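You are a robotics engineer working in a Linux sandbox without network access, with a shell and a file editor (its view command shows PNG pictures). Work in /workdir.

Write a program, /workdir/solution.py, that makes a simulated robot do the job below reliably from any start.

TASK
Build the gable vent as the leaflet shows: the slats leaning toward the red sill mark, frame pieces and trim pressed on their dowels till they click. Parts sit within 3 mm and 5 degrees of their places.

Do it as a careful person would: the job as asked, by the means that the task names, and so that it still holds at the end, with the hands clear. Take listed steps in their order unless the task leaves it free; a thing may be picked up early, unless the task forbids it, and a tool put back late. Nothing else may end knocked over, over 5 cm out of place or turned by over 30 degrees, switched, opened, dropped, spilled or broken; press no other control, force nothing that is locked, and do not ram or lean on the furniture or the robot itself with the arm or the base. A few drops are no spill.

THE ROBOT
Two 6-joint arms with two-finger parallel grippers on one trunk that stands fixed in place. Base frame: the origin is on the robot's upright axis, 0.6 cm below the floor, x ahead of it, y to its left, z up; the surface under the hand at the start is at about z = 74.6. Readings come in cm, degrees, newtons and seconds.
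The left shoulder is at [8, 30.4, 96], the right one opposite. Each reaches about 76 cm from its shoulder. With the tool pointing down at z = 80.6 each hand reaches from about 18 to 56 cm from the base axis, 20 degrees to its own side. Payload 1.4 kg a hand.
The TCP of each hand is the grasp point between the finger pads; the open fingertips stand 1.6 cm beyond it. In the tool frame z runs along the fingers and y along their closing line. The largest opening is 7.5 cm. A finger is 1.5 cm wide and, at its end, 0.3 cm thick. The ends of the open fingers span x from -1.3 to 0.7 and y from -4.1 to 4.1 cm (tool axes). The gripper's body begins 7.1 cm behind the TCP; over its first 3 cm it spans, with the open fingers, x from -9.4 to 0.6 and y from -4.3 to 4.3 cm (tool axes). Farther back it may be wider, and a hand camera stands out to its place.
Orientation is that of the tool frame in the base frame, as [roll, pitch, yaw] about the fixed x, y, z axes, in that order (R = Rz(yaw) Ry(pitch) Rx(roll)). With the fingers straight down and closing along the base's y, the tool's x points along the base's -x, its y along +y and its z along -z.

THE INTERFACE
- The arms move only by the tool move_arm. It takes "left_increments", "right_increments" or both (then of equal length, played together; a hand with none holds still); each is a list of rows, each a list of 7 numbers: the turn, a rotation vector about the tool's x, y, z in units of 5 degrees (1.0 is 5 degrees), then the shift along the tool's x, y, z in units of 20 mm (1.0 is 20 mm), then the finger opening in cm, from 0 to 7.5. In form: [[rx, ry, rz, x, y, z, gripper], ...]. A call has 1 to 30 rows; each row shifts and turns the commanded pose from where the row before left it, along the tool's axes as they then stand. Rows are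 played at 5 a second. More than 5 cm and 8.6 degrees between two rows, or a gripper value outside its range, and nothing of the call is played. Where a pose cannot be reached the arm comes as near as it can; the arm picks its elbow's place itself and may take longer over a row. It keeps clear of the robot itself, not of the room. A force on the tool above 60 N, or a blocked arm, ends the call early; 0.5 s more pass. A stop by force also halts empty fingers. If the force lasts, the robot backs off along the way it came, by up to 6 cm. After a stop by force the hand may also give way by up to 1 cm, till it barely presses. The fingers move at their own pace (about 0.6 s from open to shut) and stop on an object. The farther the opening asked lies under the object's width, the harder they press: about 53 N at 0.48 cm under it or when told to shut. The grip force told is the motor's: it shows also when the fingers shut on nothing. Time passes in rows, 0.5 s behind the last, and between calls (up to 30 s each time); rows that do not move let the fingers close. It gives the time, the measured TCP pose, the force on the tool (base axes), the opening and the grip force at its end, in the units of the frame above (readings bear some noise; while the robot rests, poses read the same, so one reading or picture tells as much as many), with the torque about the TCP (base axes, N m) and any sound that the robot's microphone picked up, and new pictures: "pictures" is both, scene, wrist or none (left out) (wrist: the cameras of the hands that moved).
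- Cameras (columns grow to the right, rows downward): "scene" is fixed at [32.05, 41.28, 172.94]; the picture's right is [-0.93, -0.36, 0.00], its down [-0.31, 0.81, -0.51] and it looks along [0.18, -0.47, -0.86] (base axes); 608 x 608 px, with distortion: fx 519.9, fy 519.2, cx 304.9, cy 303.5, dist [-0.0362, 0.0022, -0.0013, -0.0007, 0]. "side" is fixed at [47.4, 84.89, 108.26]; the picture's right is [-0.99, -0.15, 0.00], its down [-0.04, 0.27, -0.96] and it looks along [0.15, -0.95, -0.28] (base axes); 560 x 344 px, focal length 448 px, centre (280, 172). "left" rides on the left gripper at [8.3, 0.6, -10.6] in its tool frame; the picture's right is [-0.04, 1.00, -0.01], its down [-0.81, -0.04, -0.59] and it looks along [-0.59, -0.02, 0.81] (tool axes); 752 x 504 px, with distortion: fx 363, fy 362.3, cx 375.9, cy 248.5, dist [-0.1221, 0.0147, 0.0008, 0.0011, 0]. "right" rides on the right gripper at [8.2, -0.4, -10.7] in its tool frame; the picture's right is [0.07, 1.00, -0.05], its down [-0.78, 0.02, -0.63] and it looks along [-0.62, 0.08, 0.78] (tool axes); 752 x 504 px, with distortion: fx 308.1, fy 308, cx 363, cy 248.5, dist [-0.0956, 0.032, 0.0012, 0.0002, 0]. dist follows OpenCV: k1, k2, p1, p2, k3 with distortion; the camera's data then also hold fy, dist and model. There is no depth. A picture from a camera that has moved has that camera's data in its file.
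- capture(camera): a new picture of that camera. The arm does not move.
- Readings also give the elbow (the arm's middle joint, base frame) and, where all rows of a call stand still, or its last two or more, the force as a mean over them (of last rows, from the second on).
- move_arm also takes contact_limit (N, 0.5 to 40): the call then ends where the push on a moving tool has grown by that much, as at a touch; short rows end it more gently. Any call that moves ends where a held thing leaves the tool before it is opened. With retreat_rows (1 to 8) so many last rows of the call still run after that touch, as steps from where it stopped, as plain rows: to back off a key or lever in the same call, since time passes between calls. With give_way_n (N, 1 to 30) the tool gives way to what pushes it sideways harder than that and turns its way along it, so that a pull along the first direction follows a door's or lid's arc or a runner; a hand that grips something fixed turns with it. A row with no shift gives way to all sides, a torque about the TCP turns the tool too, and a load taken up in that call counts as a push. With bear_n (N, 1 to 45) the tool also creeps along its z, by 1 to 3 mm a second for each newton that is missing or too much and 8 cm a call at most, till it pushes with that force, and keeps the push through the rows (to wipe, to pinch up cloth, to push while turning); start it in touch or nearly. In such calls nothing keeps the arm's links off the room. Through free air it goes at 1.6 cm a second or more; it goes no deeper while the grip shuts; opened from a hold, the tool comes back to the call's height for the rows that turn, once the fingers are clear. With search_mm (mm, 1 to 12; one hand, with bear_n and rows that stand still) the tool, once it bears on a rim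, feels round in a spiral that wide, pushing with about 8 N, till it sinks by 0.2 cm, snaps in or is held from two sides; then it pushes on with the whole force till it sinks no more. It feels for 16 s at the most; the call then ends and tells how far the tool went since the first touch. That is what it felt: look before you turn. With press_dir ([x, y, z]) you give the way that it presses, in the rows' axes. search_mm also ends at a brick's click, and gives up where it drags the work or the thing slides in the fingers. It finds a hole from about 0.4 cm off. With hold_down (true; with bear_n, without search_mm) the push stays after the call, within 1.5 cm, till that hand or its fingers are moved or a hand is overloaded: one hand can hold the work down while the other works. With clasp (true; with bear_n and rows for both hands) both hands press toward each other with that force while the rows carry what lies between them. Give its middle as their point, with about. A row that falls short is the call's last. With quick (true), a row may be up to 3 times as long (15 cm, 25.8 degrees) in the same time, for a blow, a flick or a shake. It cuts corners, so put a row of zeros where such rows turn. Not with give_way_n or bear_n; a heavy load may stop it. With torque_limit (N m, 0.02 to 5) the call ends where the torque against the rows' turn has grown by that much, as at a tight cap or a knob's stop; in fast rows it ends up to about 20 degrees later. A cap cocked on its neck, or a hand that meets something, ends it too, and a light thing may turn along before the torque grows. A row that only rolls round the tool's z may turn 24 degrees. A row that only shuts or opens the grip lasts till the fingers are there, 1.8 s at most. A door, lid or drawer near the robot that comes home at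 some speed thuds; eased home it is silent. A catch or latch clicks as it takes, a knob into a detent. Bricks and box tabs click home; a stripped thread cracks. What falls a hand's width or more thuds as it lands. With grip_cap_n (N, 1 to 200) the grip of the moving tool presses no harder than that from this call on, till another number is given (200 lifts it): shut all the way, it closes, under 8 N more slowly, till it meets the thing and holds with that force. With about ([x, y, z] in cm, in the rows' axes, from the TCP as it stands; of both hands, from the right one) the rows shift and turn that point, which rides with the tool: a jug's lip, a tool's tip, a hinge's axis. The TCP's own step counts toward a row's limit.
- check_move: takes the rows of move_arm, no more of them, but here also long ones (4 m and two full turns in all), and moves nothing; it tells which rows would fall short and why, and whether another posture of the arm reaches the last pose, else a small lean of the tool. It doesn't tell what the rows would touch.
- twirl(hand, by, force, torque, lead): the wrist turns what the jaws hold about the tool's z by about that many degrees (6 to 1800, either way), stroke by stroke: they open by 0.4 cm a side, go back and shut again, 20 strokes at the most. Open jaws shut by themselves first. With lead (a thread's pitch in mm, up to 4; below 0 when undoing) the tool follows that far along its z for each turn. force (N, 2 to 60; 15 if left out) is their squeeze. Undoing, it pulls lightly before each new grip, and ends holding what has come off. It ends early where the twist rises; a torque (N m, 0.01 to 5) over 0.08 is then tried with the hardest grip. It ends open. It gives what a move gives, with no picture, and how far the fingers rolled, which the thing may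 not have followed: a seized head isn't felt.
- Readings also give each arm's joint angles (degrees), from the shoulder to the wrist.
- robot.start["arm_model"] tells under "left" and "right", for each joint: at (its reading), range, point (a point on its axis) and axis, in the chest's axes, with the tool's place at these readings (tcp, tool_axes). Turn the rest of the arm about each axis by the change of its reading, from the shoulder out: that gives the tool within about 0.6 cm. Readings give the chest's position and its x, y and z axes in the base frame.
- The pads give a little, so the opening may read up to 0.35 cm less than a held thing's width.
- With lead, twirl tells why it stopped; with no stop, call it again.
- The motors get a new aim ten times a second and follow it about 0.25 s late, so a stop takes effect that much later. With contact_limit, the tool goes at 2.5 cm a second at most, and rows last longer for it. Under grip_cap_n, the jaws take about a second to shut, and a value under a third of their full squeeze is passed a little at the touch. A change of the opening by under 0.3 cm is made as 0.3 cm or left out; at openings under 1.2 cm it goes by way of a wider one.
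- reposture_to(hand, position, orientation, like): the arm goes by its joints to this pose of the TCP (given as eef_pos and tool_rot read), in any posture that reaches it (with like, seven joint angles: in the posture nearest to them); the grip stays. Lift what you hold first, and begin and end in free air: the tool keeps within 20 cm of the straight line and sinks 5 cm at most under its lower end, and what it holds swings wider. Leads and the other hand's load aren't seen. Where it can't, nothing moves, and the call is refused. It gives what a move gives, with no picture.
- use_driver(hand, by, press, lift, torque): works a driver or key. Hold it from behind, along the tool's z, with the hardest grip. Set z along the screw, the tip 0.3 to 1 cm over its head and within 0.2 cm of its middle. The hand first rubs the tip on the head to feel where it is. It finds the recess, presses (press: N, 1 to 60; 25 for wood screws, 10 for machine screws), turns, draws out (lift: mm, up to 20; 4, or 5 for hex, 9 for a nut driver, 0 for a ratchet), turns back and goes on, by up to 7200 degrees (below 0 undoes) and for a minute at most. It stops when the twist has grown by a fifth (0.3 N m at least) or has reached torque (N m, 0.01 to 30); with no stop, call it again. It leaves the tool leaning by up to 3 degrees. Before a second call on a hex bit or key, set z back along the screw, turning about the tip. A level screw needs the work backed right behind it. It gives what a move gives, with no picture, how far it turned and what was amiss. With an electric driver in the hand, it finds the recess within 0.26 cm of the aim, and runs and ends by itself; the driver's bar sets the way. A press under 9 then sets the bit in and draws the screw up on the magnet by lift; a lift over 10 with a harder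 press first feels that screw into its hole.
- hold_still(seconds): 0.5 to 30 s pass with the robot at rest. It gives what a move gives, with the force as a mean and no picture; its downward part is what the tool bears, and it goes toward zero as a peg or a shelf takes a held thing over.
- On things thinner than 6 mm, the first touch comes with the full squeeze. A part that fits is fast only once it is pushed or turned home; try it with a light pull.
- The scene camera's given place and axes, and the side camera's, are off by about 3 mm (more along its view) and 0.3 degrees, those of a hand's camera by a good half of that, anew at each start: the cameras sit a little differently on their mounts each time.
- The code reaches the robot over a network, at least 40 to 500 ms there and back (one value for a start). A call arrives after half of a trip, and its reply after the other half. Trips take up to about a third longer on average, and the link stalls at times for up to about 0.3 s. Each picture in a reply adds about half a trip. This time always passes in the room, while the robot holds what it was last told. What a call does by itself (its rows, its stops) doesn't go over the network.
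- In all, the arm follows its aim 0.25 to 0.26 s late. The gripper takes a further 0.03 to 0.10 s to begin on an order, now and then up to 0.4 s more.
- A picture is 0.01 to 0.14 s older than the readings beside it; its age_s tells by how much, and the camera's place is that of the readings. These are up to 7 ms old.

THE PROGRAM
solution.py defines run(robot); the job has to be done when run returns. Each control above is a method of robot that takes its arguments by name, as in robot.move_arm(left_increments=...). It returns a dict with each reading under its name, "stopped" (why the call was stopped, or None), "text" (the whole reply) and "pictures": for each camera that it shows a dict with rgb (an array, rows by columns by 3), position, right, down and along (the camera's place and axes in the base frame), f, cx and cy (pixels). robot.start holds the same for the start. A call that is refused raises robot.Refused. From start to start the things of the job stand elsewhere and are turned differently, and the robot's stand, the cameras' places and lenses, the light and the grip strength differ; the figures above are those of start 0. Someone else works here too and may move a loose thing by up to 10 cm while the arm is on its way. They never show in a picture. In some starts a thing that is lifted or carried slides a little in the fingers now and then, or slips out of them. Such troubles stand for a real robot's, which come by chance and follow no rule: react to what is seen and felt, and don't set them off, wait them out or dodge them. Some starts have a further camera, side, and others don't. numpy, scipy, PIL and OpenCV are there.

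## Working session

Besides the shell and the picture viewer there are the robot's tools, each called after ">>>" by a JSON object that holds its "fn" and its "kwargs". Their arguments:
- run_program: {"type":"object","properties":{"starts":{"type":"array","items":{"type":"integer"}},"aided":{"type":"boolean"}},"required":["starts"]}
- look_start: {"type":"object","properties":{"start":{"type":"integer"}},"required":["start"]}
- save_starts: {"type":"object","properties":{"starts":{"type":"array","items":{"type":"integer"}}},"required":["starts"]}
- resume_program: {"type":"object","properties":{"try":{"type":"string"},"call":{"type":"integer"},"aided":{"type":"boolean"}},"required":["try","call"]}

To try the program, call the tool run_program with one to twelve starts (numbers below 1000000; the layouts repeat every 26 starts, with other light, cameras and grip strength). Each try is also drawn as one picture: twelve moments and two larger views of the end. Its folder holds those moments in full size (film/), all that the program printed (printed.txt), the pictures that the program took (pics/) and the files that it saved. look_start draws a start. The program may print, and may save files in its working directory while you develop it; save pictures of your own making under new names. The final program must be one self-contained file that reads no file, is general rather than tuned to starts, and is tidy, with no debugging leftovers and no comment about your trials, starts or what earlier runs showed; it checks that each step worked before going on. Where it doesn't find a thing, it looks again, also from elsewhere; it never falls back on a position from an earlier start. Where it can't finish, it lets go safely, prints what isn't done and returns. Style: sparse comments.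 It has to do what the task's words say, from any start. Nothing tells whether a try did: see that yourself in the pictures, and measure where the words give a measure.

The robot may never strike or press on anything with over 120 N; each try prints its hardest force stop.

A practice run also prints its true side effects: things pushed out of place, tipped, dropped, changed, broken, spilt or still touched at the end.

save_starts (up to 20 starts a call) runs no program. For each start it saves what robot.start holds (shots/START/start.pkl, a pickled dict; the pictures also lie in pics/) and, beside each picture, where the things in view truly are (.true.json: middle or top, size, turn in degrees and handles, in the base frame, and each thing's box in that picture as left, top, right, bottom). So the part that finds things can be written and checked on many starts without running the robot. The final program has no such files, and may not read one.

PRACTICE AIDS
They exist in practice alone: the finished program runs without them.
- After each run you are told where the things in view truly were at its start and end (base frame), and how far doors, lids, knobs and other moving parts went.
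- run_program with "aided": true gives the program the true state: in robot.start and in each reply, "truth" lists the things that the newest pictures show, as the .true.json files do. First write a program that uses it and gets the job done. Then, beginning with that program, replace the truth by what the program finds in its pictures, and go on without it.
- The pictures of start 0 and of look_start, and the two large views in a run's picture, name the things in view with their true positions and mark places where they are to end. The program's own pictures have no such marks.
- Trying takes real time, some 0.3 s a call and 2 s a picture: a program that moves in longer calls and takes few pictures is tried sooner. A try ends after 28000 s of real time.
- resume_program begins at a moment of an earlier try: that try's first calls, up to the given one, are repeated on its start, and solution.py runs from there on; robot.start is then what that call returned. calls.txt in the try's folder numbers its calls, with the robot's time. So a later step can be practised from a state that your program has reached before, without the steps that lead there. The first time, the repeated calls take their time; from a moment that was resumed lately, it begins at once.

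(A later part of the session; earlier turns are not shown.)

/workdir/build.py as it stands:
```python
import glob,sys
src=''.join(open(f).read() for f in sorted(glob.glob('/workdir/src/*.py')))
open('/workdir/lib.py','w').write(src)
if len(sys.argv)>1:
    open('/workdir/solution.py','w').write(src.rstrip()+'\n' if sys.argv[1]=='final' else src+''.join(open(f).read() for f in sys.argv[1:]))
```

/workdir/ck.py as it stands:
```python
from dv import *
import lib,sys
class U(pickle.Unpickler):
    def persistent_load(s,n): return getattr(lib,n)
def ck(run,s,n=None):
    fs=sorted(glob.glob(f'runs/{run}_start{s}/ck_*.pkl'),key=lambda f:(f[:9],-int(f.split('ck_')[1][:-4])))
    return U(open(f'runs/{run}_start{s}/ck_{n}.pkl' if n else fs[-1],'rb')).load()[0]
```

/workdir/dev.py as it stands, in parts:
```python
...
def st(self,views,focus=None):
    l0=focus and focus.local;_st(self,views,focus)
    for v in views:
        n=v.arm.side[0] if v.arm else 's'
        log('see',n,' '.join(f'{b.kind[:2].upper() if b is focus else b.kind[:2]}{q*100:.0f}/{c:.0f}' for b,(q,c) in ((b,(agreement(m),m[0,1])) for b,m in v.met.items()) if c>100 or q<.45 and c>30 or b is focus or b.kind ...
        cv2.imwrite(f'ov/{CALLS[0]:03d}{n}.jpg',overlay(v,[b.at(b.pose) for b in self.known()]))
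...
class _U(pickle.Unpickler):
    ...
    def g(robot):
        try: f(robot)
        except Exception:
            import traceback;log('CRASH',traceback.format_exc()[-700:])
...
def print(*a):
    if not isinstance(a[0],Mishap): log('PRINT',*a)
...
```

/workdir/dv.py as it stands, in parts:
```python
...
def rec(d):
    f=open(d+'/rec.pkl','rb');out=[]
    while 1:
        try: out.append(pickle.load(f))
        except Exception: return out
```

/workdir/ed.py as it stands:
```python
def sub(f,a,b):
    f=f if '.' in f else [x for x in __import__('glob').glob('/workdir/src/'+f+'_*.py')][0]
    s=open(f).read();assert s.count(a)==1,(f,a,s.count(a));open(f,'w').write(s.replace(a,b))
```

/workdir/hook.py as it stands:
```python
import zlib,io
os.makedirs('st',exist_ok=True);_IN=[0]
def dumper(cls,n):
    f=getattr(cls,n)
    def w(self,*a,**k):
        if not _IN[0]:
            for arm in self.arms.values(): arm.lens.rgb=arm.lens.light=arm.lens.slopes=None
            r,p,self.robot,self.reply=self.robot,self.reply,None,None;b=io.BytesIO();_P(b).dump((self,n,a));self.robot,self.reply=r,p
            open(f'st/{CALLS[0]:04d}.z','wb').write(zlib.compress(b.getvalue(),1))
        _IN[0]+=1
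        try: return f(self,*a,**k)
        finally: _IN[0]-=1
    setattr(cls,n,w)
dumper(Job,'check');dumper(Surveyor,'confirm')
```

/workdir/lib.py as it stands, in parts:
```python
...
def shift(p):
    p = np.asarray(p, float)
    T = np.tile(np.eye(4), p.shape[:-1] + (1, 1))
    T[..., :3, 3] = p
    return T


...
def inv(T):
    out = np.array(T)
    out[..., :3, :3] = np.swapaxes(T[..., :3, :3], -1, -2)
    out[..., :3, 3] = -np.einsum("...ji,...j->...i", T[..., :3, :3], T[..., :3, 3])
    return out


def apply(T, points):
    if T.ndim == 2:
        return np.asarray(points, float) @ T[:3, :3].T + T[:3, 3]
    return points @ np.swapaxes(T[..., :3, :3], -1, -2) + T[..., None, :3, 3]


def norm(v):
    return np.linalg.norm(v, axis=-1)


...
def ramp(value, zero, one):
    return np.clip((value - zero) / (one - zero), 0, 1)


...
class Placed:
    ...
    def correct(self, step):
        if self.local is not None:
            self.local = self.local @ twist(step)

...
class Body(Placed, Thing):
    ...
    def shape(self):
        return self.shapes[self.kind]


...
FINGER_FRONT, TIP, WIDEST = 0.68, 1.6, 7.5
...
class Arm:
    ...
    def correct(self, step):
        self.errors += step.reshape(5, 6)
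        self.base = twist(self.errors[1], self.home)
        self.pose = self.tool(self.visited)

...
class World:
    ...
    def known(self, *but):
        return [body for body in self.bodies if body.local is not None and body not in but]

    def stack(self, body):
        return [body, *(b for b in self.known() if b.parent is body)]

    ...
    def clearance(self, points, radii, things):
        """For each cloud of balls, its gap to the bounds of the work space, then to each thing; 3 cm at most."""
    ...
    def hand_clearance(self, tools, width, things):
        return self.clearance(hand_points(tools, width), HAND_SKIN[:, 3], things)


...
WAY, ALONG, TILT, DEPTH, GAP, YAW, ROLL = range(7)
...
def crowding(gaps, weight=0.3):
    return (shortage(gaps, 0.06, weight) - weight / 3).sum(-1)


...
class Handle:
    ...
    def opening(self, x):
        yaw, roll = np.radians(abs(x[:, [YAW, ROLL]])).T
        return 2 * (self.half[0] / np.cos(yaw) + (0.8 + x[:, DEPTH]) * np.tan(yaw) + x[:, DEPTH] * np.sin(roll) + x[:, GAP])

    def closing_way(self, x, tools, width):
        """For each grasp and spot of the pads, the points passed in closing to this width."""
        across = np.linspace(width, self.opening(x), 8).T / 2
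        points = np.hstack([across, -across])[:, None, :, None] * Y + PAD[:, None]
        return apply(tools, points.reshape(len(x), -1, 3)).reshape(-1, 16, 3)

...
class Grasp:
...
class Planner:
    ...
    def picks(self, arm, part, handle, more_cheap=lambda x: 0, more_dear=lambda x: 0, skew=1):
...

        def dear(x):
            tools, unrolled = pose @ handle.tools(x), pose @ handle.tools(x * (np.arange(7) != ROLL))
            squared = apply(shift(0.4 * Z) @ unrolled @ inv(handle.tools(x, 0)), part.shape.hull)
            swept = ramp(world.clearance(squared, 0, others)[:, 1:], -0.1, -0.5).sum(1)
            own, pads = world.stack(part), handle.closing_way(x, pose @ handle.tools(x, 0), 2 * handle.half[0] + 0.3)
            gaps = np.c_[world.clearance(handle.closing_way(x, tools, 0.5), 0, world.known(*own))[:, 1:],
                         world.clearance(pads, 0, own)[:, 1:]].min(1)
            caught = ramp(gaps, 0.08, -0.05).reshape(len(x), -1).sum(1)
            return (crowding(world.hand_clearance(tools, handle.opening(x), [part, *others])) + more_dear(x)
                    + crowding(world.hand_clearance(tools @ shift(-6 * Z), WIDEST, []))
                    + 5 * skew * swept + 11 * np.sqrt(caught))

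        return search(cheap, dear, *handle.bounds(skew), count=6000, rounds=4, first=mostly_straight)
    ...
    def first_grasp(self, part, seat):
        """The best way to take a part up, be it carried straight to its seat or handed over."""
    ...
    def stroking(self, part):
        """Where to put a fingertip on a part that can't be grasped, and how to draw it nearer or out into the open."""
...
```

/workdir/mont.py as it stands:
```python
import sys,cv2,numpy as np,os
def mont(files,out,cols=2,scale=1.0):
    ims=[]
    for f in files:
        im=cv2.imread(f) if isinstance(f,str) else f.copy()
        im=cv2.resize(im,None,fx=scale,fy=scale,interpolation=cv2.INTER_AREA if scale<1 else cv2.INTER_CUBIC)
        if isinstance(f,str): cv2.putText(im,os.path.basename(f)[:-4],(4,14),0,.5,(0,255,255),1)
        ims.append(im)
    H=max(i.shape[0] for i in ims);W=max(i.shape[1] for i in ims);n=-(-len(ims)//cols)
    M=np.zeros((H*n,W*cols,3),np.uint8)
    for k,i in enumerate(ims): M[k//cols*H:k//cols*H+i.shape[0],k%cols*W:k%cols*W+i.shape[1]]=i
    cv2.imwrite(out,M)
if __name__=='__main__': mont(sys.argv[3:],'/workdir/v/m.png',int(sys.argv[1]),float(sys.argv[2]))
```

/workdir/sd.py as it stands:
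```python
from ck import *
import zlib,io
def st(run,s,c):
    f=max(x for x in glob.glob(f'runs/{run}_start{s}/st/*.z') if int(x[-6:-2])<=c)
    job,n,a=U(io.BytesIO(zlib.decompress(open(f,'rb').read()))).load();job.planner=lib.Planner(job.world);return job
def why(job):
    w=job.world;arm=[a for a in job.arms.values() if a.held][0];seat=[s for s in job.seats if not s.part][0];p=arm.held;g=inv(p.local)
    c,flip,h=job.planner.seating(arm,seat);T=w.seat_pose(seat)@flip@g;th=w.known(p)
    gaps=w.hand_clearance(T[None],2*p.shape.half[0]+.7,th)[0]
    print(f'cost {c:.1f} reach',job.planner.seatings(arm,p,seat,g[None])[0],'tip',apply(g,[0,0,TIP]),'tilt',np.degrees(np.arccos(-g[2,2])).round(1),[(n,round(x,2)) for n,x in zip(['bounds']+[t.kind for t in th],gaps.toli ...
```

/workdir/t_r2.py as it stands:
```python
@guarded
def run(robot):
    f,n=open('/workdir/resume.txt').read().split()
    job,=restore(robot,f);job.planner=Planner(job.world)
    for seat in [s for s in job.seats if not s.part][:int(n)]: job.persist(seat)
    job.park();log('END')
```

```bash
cd /workdir && d=$(ls -dt runs/* | head -1); echo $d; grep -v "settle\|felt\|offs" $d/log.txt | cut -c1-150 | head -70
```

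```text
runs/037_start74
  0 CHECKPOINT sill trim
  0 fill >sill trim
  0  fetch >sill trim
  0   close_on short trim@[ 59 -39  75] G(r c14.0 [-0.3  1.5 12.3  0.4  1.1 17.5 -0.3])
  2    adrift 1 [-0.6   0.98 -2.08  1.4   0.14  0.14] [ -3.  64. -41. -25. -11. 108.]
  5    see r bo60/162 SH86/113 
  5    see s bo63/115 fr68/53 SH75/29 [ 0.21 -0.2   0.23 -0.03 -0.01  0.  ]
  9   lift R G(r c14.0 [-0.3  1.5 12.3  0.4  1.1 17.5 -0.3])
 10    came_along R board@[47 29 75] board@[ 41 -34  75]
 13     see r  
 13     see s bo12/105 fr66/55 
 13     TRACE False [0. 0. 0. 0. 0. 0.]
 13    put_back R  2.89
 16    MISHAP the short trim doesn't come free
 16 survey 
 19  see s fr60/79 ra41/31 bo23/164 
 23  see l fr30/71 ra22/54 bo76/106 
 26  see l bo54/181 
 29  adrift 1 [-0.48  0.82 -1.93  1.5   0.22 -0.08] [ -3.  48. -38. -13. -10.  94.]
 31  see r bo76/186 fr66/15 
 34  see r bo70/118 fr67/30 
 35  take_stock 
 35   see s fr60/79 ra41/31 bo66/147 
 35   see l fr30/71 ra22/54 bo70/106 
 35   see l bo54/184 
 35   see r bo76/185 fr67/15 
 35   see r bo70/118 fr67/30 
 35 bring_frame 
 35 FRAME 36,-1,-12
 35 fill >sill trim
 35  fetch >sill trim
 35   close_on short trim@[ 59 -39  75] G(r c19.3 [ 0.9  1.  20.   0.4  0.7 27.5 -1. ])
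 36    adrift 1 [-0.57  2.14 -4.6   2.49  0.3   0.5 ] [ -8.  67. -51. -27. -14. -49.]
 40    see r bo60/163 SH67/69 
 40    see s fr63/53 SH78/25 [-0.   -0.19  0.06 -0.02  0.03 -0.05]
 48   lift R G(r c19.3 [ 0.9  1.  20.   0.4  0.7 27.5 -1. ])
 49    came_along R
 49  get_ready R >sill trim
 52   see r bo13/71 SH78/108 
 52   see s bo18/100 fr64/51 SH53/27 [-1.41 -1.47  1.1  -0.01  0.57  0.25]
 52   seating 2.1 rel 0.0
 52  mount R >sill trim
 57   see l lo76/109 bo18/65 SH62/73 
 57   see r lo81/123 fr38/34 ri33/43 bo14/161 SH80/108 [-0.25 -0.21 -0.02  0.01 -0.05  0.03]
 63   see l lo77/110 bo8/41 SH58/91 
 63   see r lo82/122 fr34/28 bo25/169 SH81/108 [ 0.12 -0.17 -0.03  0.    0.    0.  ]
 66   !! heard : snap
 70   see l lo78/103 bo24/49 SH70/92 
 70   see r lo77/142 fr32/49 ri37/46 bo12/144 SH79/75 [-0.01 -0.35 -0.07  0.    0.   -0.  ]
 75  see l lo78/105 bo23/57 SH72/102 
 75  see r lo83/171 ri39/51 fr45/40 bo17/156 SH85/91 [-0.09 -0.1  -0.12 -0.05  0.03  0.05]
 75 truth ([33.7, -12.9, 81.1], -12.0, 0) ([36.1, -0.8, 75.3], -11.0, 0)
 77 adrift 1 [ 1.83 -1.31  0.91 -0.11 -2.18 -0.73] [-19. -37.  21. -45.  -2.  -0.]
 77 END
```

```bash
cd /workdir && cat > /tmp/e.py <<'E'
from dv import *
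R=rec('runs/037_start74')
for c,n,k,r in R:
    if c in (4,5,12,13,19) or 36<=c<=58:
        b=[t for t in r.get('truth') or [] if t['name']=='slat board'] if n=='capture' else []
        print(c,n,len(k.get('right_increments',[])),np.round(r.get('right_eef_pos',0),1),np.round(r.get('right_tool_rot',0)),r.get('right_width'),np.round(r.get('right_contact_force',0)),[(t['centre'],t['yaw'],t['tilt']) for t in b])
E
python3 - < /tmp/e.py; ls runs/037_start74 runs/036_start74 | head -40; ./ov 037 74 2 1 040r 052r
```

```text
4 capture 0 0 0 None 0 [([40.7, -34.2, 76.7], -90.0, 0)]
5 capture 0 0 0 None 0 [([40.7, -34.2, 76.7], -90.0, 0)]
12 capture 0 0 0 None 0 [([41.3, -35.2, 77.0], -85.0, 1)]
13 capture 0 0 0 None 0 [([41.3, -35.2, 77.0], -85.0, 1)]
19 capture 0 0 0 None 0 [([41.1, -35.3, 76.7], -85.0, 0)]
36 move_arm 21 [ 58.7 -38.5  80.6] [-179.   18.  121.] 7.06 [-2. -0.  1.] []
37 move_arm 2 [ 58.1 -38.4  79.5] [-178.   18.  121.] 7.06 [ 9. -1. -1.] []
38 hold_still 0 [ 58.1 -38.4  79.5] [-178.   18.  121.] 7.06 [ 9. -2. -2.] []
39 capture 0 0 0 None 0 [([41.1, -35.3, 76.7], -85.0, 0)]
40 capture 0 0 0 None 0 [([41.1, -35.3, 76.7], -85.0, 0)]
41 move_arm 4 [ 59.2 -39.   78. ] [-179.   18.  121.] 7.06 [3. 0. 1.] []
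42 move_arm 2 [ 59.2 -39.2  77.4] [-179.   19.  121.] 7.06 [3. 0. 0.] []
43 move_arm 2 [ 58.9 -39.2  77.7] [-179.   18.  122.] 7.06 [-17.   3.   1.] []
44 move_arm 2 [ 59.2 -39.3  77.8] [-179.   18.  121.] 7.06 [3. 0. 1.] []
45 move_arm 3 [ 59.2 -39.7  76.9] [-179.   18.  121.] 7.06 [-10.   2.   1.] []
46 move_arm 2 [ 59.6 -39.6  76.9] [-180.   19.  121.] 7.06 [10. -2.  1.] []
47 move_arm 2 [ 59.6 -39.7  76.9] [-180.   19.  121.] 7.06 [5. 1. 3.] []
48 move_arm 2 [ 59.8 -39.7  76.9] [180.  19. 121.] 3.84 [ 0. -0.  2.] []
49 move_arm 8 [ 58.1 -39.4  83.3] [-179.   18.  121.] 3.84 [10. -1. -0.] []
50 hold_still 0 [ 58.1 -39.4  83.3] [-179.   18.  121.] 3.84 [ 9. -2. -1.] []
51 capture 0 0 0 None 0 [([34.8, -36.9, 76.7], -86.0, 0)]
52 capture 0 0 0 None 0 [([34.8, -36.9, 76.7], -86.0, 0)]
53 move_arm 16 [ 34.1 -13.1  86.7] [180.  18. 166.] 3.84 [6. 3. 0.] []
54 move_arm 0 [ 34.1 -13.1  86.7] [180.  18. 166.] 3.84 [ 5.  2. -1.] []
55 hold_still 0 [ 34.1 -13.1  86.7] [180.  18. 166.] 3.84 [4. 1. 0.] []
56 capture 0 0 0 None 0 [([34.8, -36.9, 76.7], -86.0, 0)]
57 capture 0 0 0 None 0 [([34.8, -36.9, 76.7], -86.0, 0)]
58 move_arm 4 [ 34.2 -13.4  85.4] [179.  22. 166.] 3.84 [ 4.  2. -0.] []
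runs/036_start74:
calls.txt
ck_143.pkl
ck_233.pkl
ck_294.pkl
ck_375.pkl
ck_40.pkl
ck_429.pkl
ck_470.pkl
ck_515.pkl
ck_556.pkl
ck_596.pkl
ck_642.pkl
ck_681.pkl
ck_733.pkl
film
film.png
log.txt
ov
pics
printed.txt
rec.pkl
solution.py
st

runs/037_start74:
calls.txt
ck_0.pkl
film
film.png
log.txt
ov
pics
printed.txt
rec.pkl
solution.py
st
```

View /workdir/v/m.png

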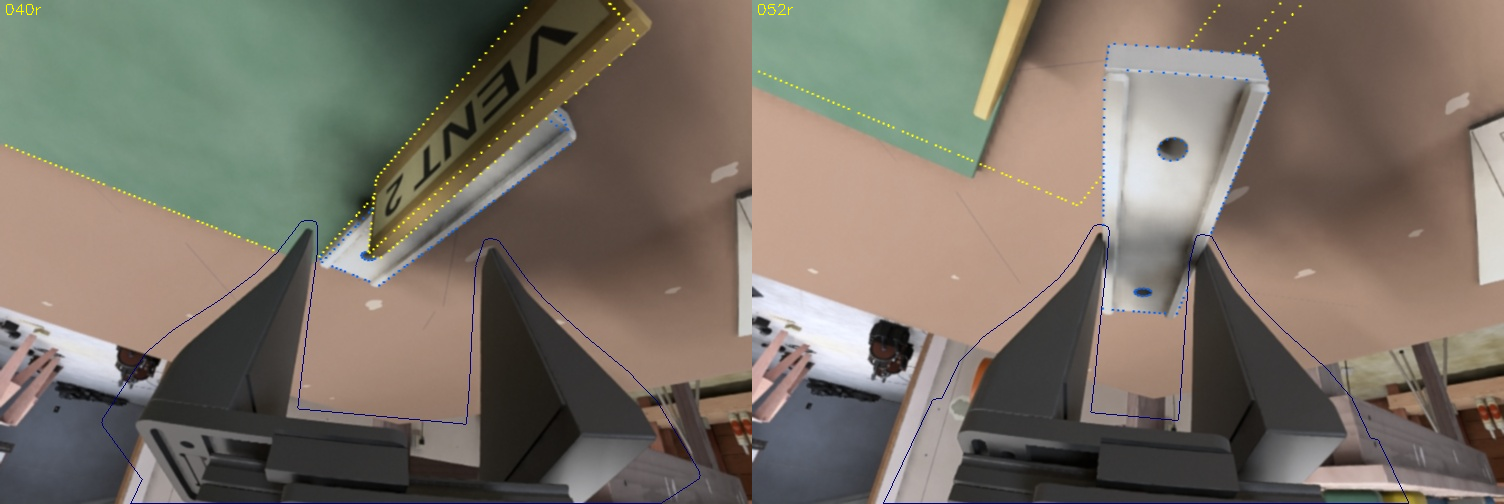

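```bash
cd /workdir && cat > bd.py <<'E'
# board displacements over runs, and the calls at which they jumped
from dv import *
import sys
for run in sys.argv[1:]:
  for d in sorted(glob.glob(f'runs/{run}_start*')):
    R=rec(d);o=''
    for name in ('slat board','jamb board'):
        P=[(c,*t['centre'][:2],t['yaw']) for c,n,k,r in R if n=='capture' for t in r.get('truth') or [] if t['name']==name]
        if not P: continue
        P=np.array(P);j=norm(np.diff(P[:,1:3],axis=0));D=norm(P[-1,1:3]-P[0,1:3])
        if D>.8: o+=f' {name[0]} {D:.1f}cm {P[-1,3]-P[0,3]:.0f}deg '+' '.join(f'{P[i+1,0]:.0f}:{j[i]:.1f}' for i in np.flatnonzero(j>.7))
    if o: print(d[5:],o)
E
python3 bd.py 029 030 031 032 033 035 036
```

```text
029_start22  j 2.1cm -3deg 56:2.1
029_start23  s 1.2cm 2deg 217:1.3
029_start27  j 4.9cm -11deg 397:4.9
030_start31  j 13.0cm 0deg 369:0.9 466:2.0 551:3.1 662:3.1 921:3.8
030_start32  s 2.0cm 5deg 66:2.1 j 2.9cm -2deg 66:1.8 110:1.1
030_start38  s 1.9cm 4deg 52:1.9
033_start57  j 2.9cm -5deg 75:2.6 182:1.2
033_start64  s 1.5cm 3deg 56:1.5
033_start79  s 4.4cm -1deg 754:4.2
035_start58  s 2.7cm 6deg 58:2.7 j 2.1cm 0deg 58:2.1
035_start61  j 2.5cm 5deg 61:2.5
036_start74  s 24.8cm -25deg 56:1.7 745:1.1 750:27.6 j 15.1cm -28deg 770:14.8
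```

```bash
cd /workdir && cat > /tmp/e.py <<'E'
from ed import sub
sub('g','''        def dear(x):
            tools, unrolled = pose @ handle.tools(x), pose @ handle.tools(x * (np.arange(7) != ROLL))
            squared = apply(shift(0.4 * Z) @ unrolled @ inv(handle.tools(x, 0)), part.shape.hull)
            swept = ramp(world.clearance(squared, 0, others)[:, 1:], -0.1, -0.5).sum(1)
            own, pads = world.stack(part), handle.closing_way(x, pose @ handle.tools(x, 0), 2 * handle.half[0] + 0.3)
            gaps = np.c_[world.clearance(handle.closing_way(x, tools, 0.5), 0, world.known(*own))[:, 1:],
                         world.clearance(pads, 0, own)[:, 1:]].min(1)
            caught = ramp(gaps, 0.08, -0.05).reshape(len(x), -1).sum(1)
            return (crowding(world.hand_clearance(tools, handle.opening(x), [part, *others])) + more_dear(x)
                    + crowding(world.hand_clearance(tools @ shift(-6 * Z), WIDEST, []))
                    + 5 * skew * swept + 11 * np.sqrt(caught))
''','''        def sweeping(x):
            """A part swings round in a skew grasp, and shoves what is in its way."""
            level, stages = x * (np.arange(7) != ROLL), (1, 0.75, 0.5, 0.25, 0)
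            hulls = [apply(shift(0.4 * Z) @ pose @ handle.tools(level) @ inv(handle.tools(level, s)), part.shape.hull) for s in stages]
            gaps = np.array([world.clearance(hull, 0, others)[:, 1:] for hull in hulls[1:]])
            on_board = np.maximum.accumulate(((gaps < -0.05) & [b in world.boards for b in others]).any(2)).mean(0)
            return 5 * ramp(gaps[-1], -0.1, -0.5).sum(1) + (on_board * norm(hulls[-1] - hulls[0]).max(1) / 1.5) ** 3

        def catching(x):
            own, pads = world.stack(part), handle.closing_way(x, pose @ handle.tools(x, 0), 2 * handle.half[0] + 0.3)
            gaps = np.c_[world.clearance(handle.closing_way(x, pose @ handle.tools(x), 0.5), 0, world.known(*own))[:, 1:],
                         world.clearance(pads, 0, own)[:, 1:]]
            return 11 * np.sqrt(ramp(gaps.min(1), 0.08, -0.05).reshape(len(x), -1).sum(1))

        def dear(x):
            tools = pose @ handle.tools(x)
            return (crowding(world.hand_clearance(tools, handle.opening(x), [part, *others])) + more_dear(x) + catching(x)
                    + crowding(world.hand_clearance(tools @ shift(-6 * Z), WIDEST, [])) + (sweeping(x) if skew else 0))
''')
E
python3 - < /tmp/e.py; python3 build.py dev.py hook.py
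cat > /tmp/e.py <<'E'
from sd import *
_gi=lib.Grasp.__init__
def gi(self,arm,handle,x,cost): _gi(self,arm,handle,x,cost);self.x=x
lib.Grasp.__init__=gi
for job in (ck('036',74,733),st('037',74,38),ck('029',22,691)):
  w=job.world;w.correct((0,0));P=lib.Planner(w);seat=job.seats[-1];part=[p for p in w.known() if p.kind==seat.kind and not p.fixed][0]
  for k in range(5):
    t=time.time();g=P.first_grasp(part,seat);print(round(g.cost,1),g.x.round(1),round(time.time()-t))
  print(P.stroking(part))
E
python3 - < /tmp/e.py
```

```text
29.8 [ 1.   1.8 24.1  0.4  1.1 15.9 -1.9] 4
32.5 [-0.2  4.2  8.   0.4  0.9 11.6  0. ] 4
24.9 [-0.4  4.2  8.5  0.4  1.1 12.1 -0.1] 4
32.4 [-0.4  4.4  8.1  0.4  1.3 10.7  0.7] 4
26.4 [ 0.2  1.8 20.9  0.4  0.7 15.8 -0.7] 4
(array([0.  , 5.22, 0.66]), array([-0.1, -6. ,  0. ]))
23.2 [-0.2  4.2  8.6  0.4  1.   8.2  0.9] 4
32.1 [-0.3  3.5  7.2  0.4  1.   8.1  1.1] 4
32.2 [-0.9  4.   8.4  0.4  0.7 10.9  0. ] 4
26.0 [-0.9  4.1  9.   0.4  0.7 11.6 -0. ] 4
33.0 [-0.9  3.6  8.8  0.4  1.  11.6 -0.5] 4
(array([0.  , 5.22, 0.66]), array([-3.25,  0.54,  0.  ]))
12.8 [ 0.8  1.4 10.8  0.7  0.6  0.2  6.9] 1
12.7 [0.6 0.9 7.1 0.7 0.6 0.  7. ] 1
14.1 [ 0.9  2.  15.2  0.7  0.8  2.   5.5] 4
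14.4 [ 0.8  2.1 21.   0.6  0.5  5.6  3.6] 4
12.8 [0.9 0.8 5.4 0.8 0.6 0.1 7.1] 1
(array([0.  , 5.22, 0.66]), array([ 0.11, -6.  ,  0.  ]))
```

```bash
cd /workdir && python3 build.py dev.py hook.py t_r2.py
```

```text
(no output)
```

>>> {"fn": "resume_program", "kwargs": {"try": "036_start74", "call": 733, "aided": true}}

```text
start 74: the program ran to its end; ended at 1469 s after 59 calls; force stops 0; side effects: none; picture: runs/038_start74/film.png
truly, at the start (base frame, cm): screened back frame middle [53.9, -1.0, 75.3], turned -91.0 degrees; cedar slat middle [26.9, -27.1, 77.7], turned 87.0 degrees; cedar slat middle [30.7, -27.3, 77.7], turned 87.0 degrees; cedar slat middle [34.4, -27.5, 77.7], turned 87.0 degrees; cedar slat middle [38.1, -27.8, 77.7], turned 87.0 degrees; cedar slat middle [41.8, -28.0, 77.7], turned 87.0 degrees; left jamb middle [46.1, 23.4, 78.1], turned 84.0 degrees; right jamb middle [44.7, 17.7, 78.1], turned 83.0 degrees; frame rail middle [46.4, -28.9, 78.1], turned 96.0 degrees; frame rail middle [55.3, -23.1, 76.1], turned -145.0 degrees; long trim middle [42.9, 39.8, 75.9], turned 80.0 degrees; long trim middle [46.2, 29.7, 75.9], turned 85.0 degrees; short trim middle [30.0, -40.8, 75.9], turned -22.0 degrees; short trim middle [57.6, -39.1, 75.5], turned -99.0 degrees; jamb board middle [46.5, 27.9, 76.7], turned -97.0 degrees; slat board middle [40.2, -32.6, 76.7], turned -93.0 degrees
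truly, at the end (base frame, cm): screened back frame middle [36.1, -0.8, 75.3], turned -11.0 degrees; cedar slat middle [37.8, 7.5, 77.8], turned -11.0 degrees; cedar slat middle [37.0, 3.3, 77.8], turned 169.0 degrees; cedar slat middle [36.1, -0.8, 77.8], turned 169.0 degrees; cedar slat middle [35.4, -5.0, 77.8], turned 169.0 degrees; cedar slat middle [34.5, -9.1, 77.8], turned -11.0 degrees; left jamb middle [27.9, 0.8, 78.4], turned -11.0 degrees; right jamb middle [44.4, -2.5, 78.4], turned -11.0 degrees; frame rail middle [38.6, 11.2, 78.4], turned -11.0 degrees; frame rail middle [33.7, -12.9, 78.4], turned -11.0 degrees; long trim middle [27.6, 0.9, 81.1], turned -11.0 degrees; long trim middle [44.7, -2.6, 81.1], turned 169.0 degrees; short trim middle [38.6, 11.2, 81.1], turned 169.0 degrees; short trim middle [33.7, -12.9, 81.1], turned -11.0 degrees; slat board middle [39.2, -34.4, 76.7], turned -90.0 degrees; jamb board middle [46.3, 28.5, 76.7], turned -99.0 degrees
```

```bash
cd /workdir && d=$(ls -dt runs/* | head -1); echo $d; grep -v "settle\|felt\|offs" $d/log.txt | cut -c1-150 | head -40; python3 bd.py 038
```

```text
runs/038_start74
  0 CHECKPOINT sill trim
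  0 fill >sill trim
  0  fetch >sill trim
  0   close_on short trim@[ 59 -39  75] G(r c29.8 [ 1.   1.8 24.1  0.4  1.1 15.9 -1.9])
  2    adrift 1 [-0.46  0.91 -2.8   1.69 -0.04  0.45] [ -7.  71. -58. -19. -22. -67.]
  6    see r bo61/141 SH78/96 
  6    see s bo65/109 fr65/51 SH54/28 [ 0.26 -0.18  0.34  0.02 -0.31  0.22]
 13   lift R G(r c29.8 [ 1.   1.8 24.1  0.4  1.1 15.9 -1.9])
 14    came_along R
 14  get_ready R >sill trim
 17   see r SH46/111 
 17   see s bo12/100 fr66/51 SH36/20 [ 0.27 -0.57 -0.44  0.    0.2   0.26]
 17   TRACE True [-1.46  0.85  0.31 -0.05  0.68 -0.19]
 20   see r bo20/67 SH80/106 
 20   see s bo12/98 fr65/50 SH51/22 [ 0.04  0.05  0.02 -0.    0.   -0.  ]
 20   seating 2.8 rel 0.0
 20  mount R >sill trim
 25   see l SH66/87 
 25   see r lo82/124 ri37/46 fr43/30 bo60/158 SH79/107 [-0.01 -0.13  0.13 -0.01 -0.01  0.  ]
 32   see l bo26/69 SH72/86 
 32   see r lo82/124 ri37/45 fr39/28 bo59/163 SH81/106 [ 0.02  0.01  0.02 -0.    0.   -0.  ]
 41   see l bo24/66 SH75/87 
 41   see r lo75/140 ri42/44 fr39/21 bo54/161 SH80/85 [-0.1  -0.06  0.09  0.    0.    0.  ]
 46  see l bo21/80 SH77/97 
 46  see r lo84/170 ri42/52 fr46/46 bo61/153 SH86/89 [ 0.03 -0.19 -0.01 -0.01 -0.   -0.04]
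 46  press   
 50   see r lo68/147 fr64/115 SH83/162 [ 0.02  0.08  0.02 -0.01 -0.    0.01]
 53   !! heard : snap
 58  see l SH0/0 
 58  see r lo73/130 fr63/101 SH66/152 [ 0.05  0.04  0.07 -0.03  0.    0.02]
 58 truth ([33.7, -12.9, 81.1], -11.0, 0) ([36.1, -0.8, 75.3], -11.0, 0)
 59 END
038_start74  s 1.5cm 0deg 16:1.5
```

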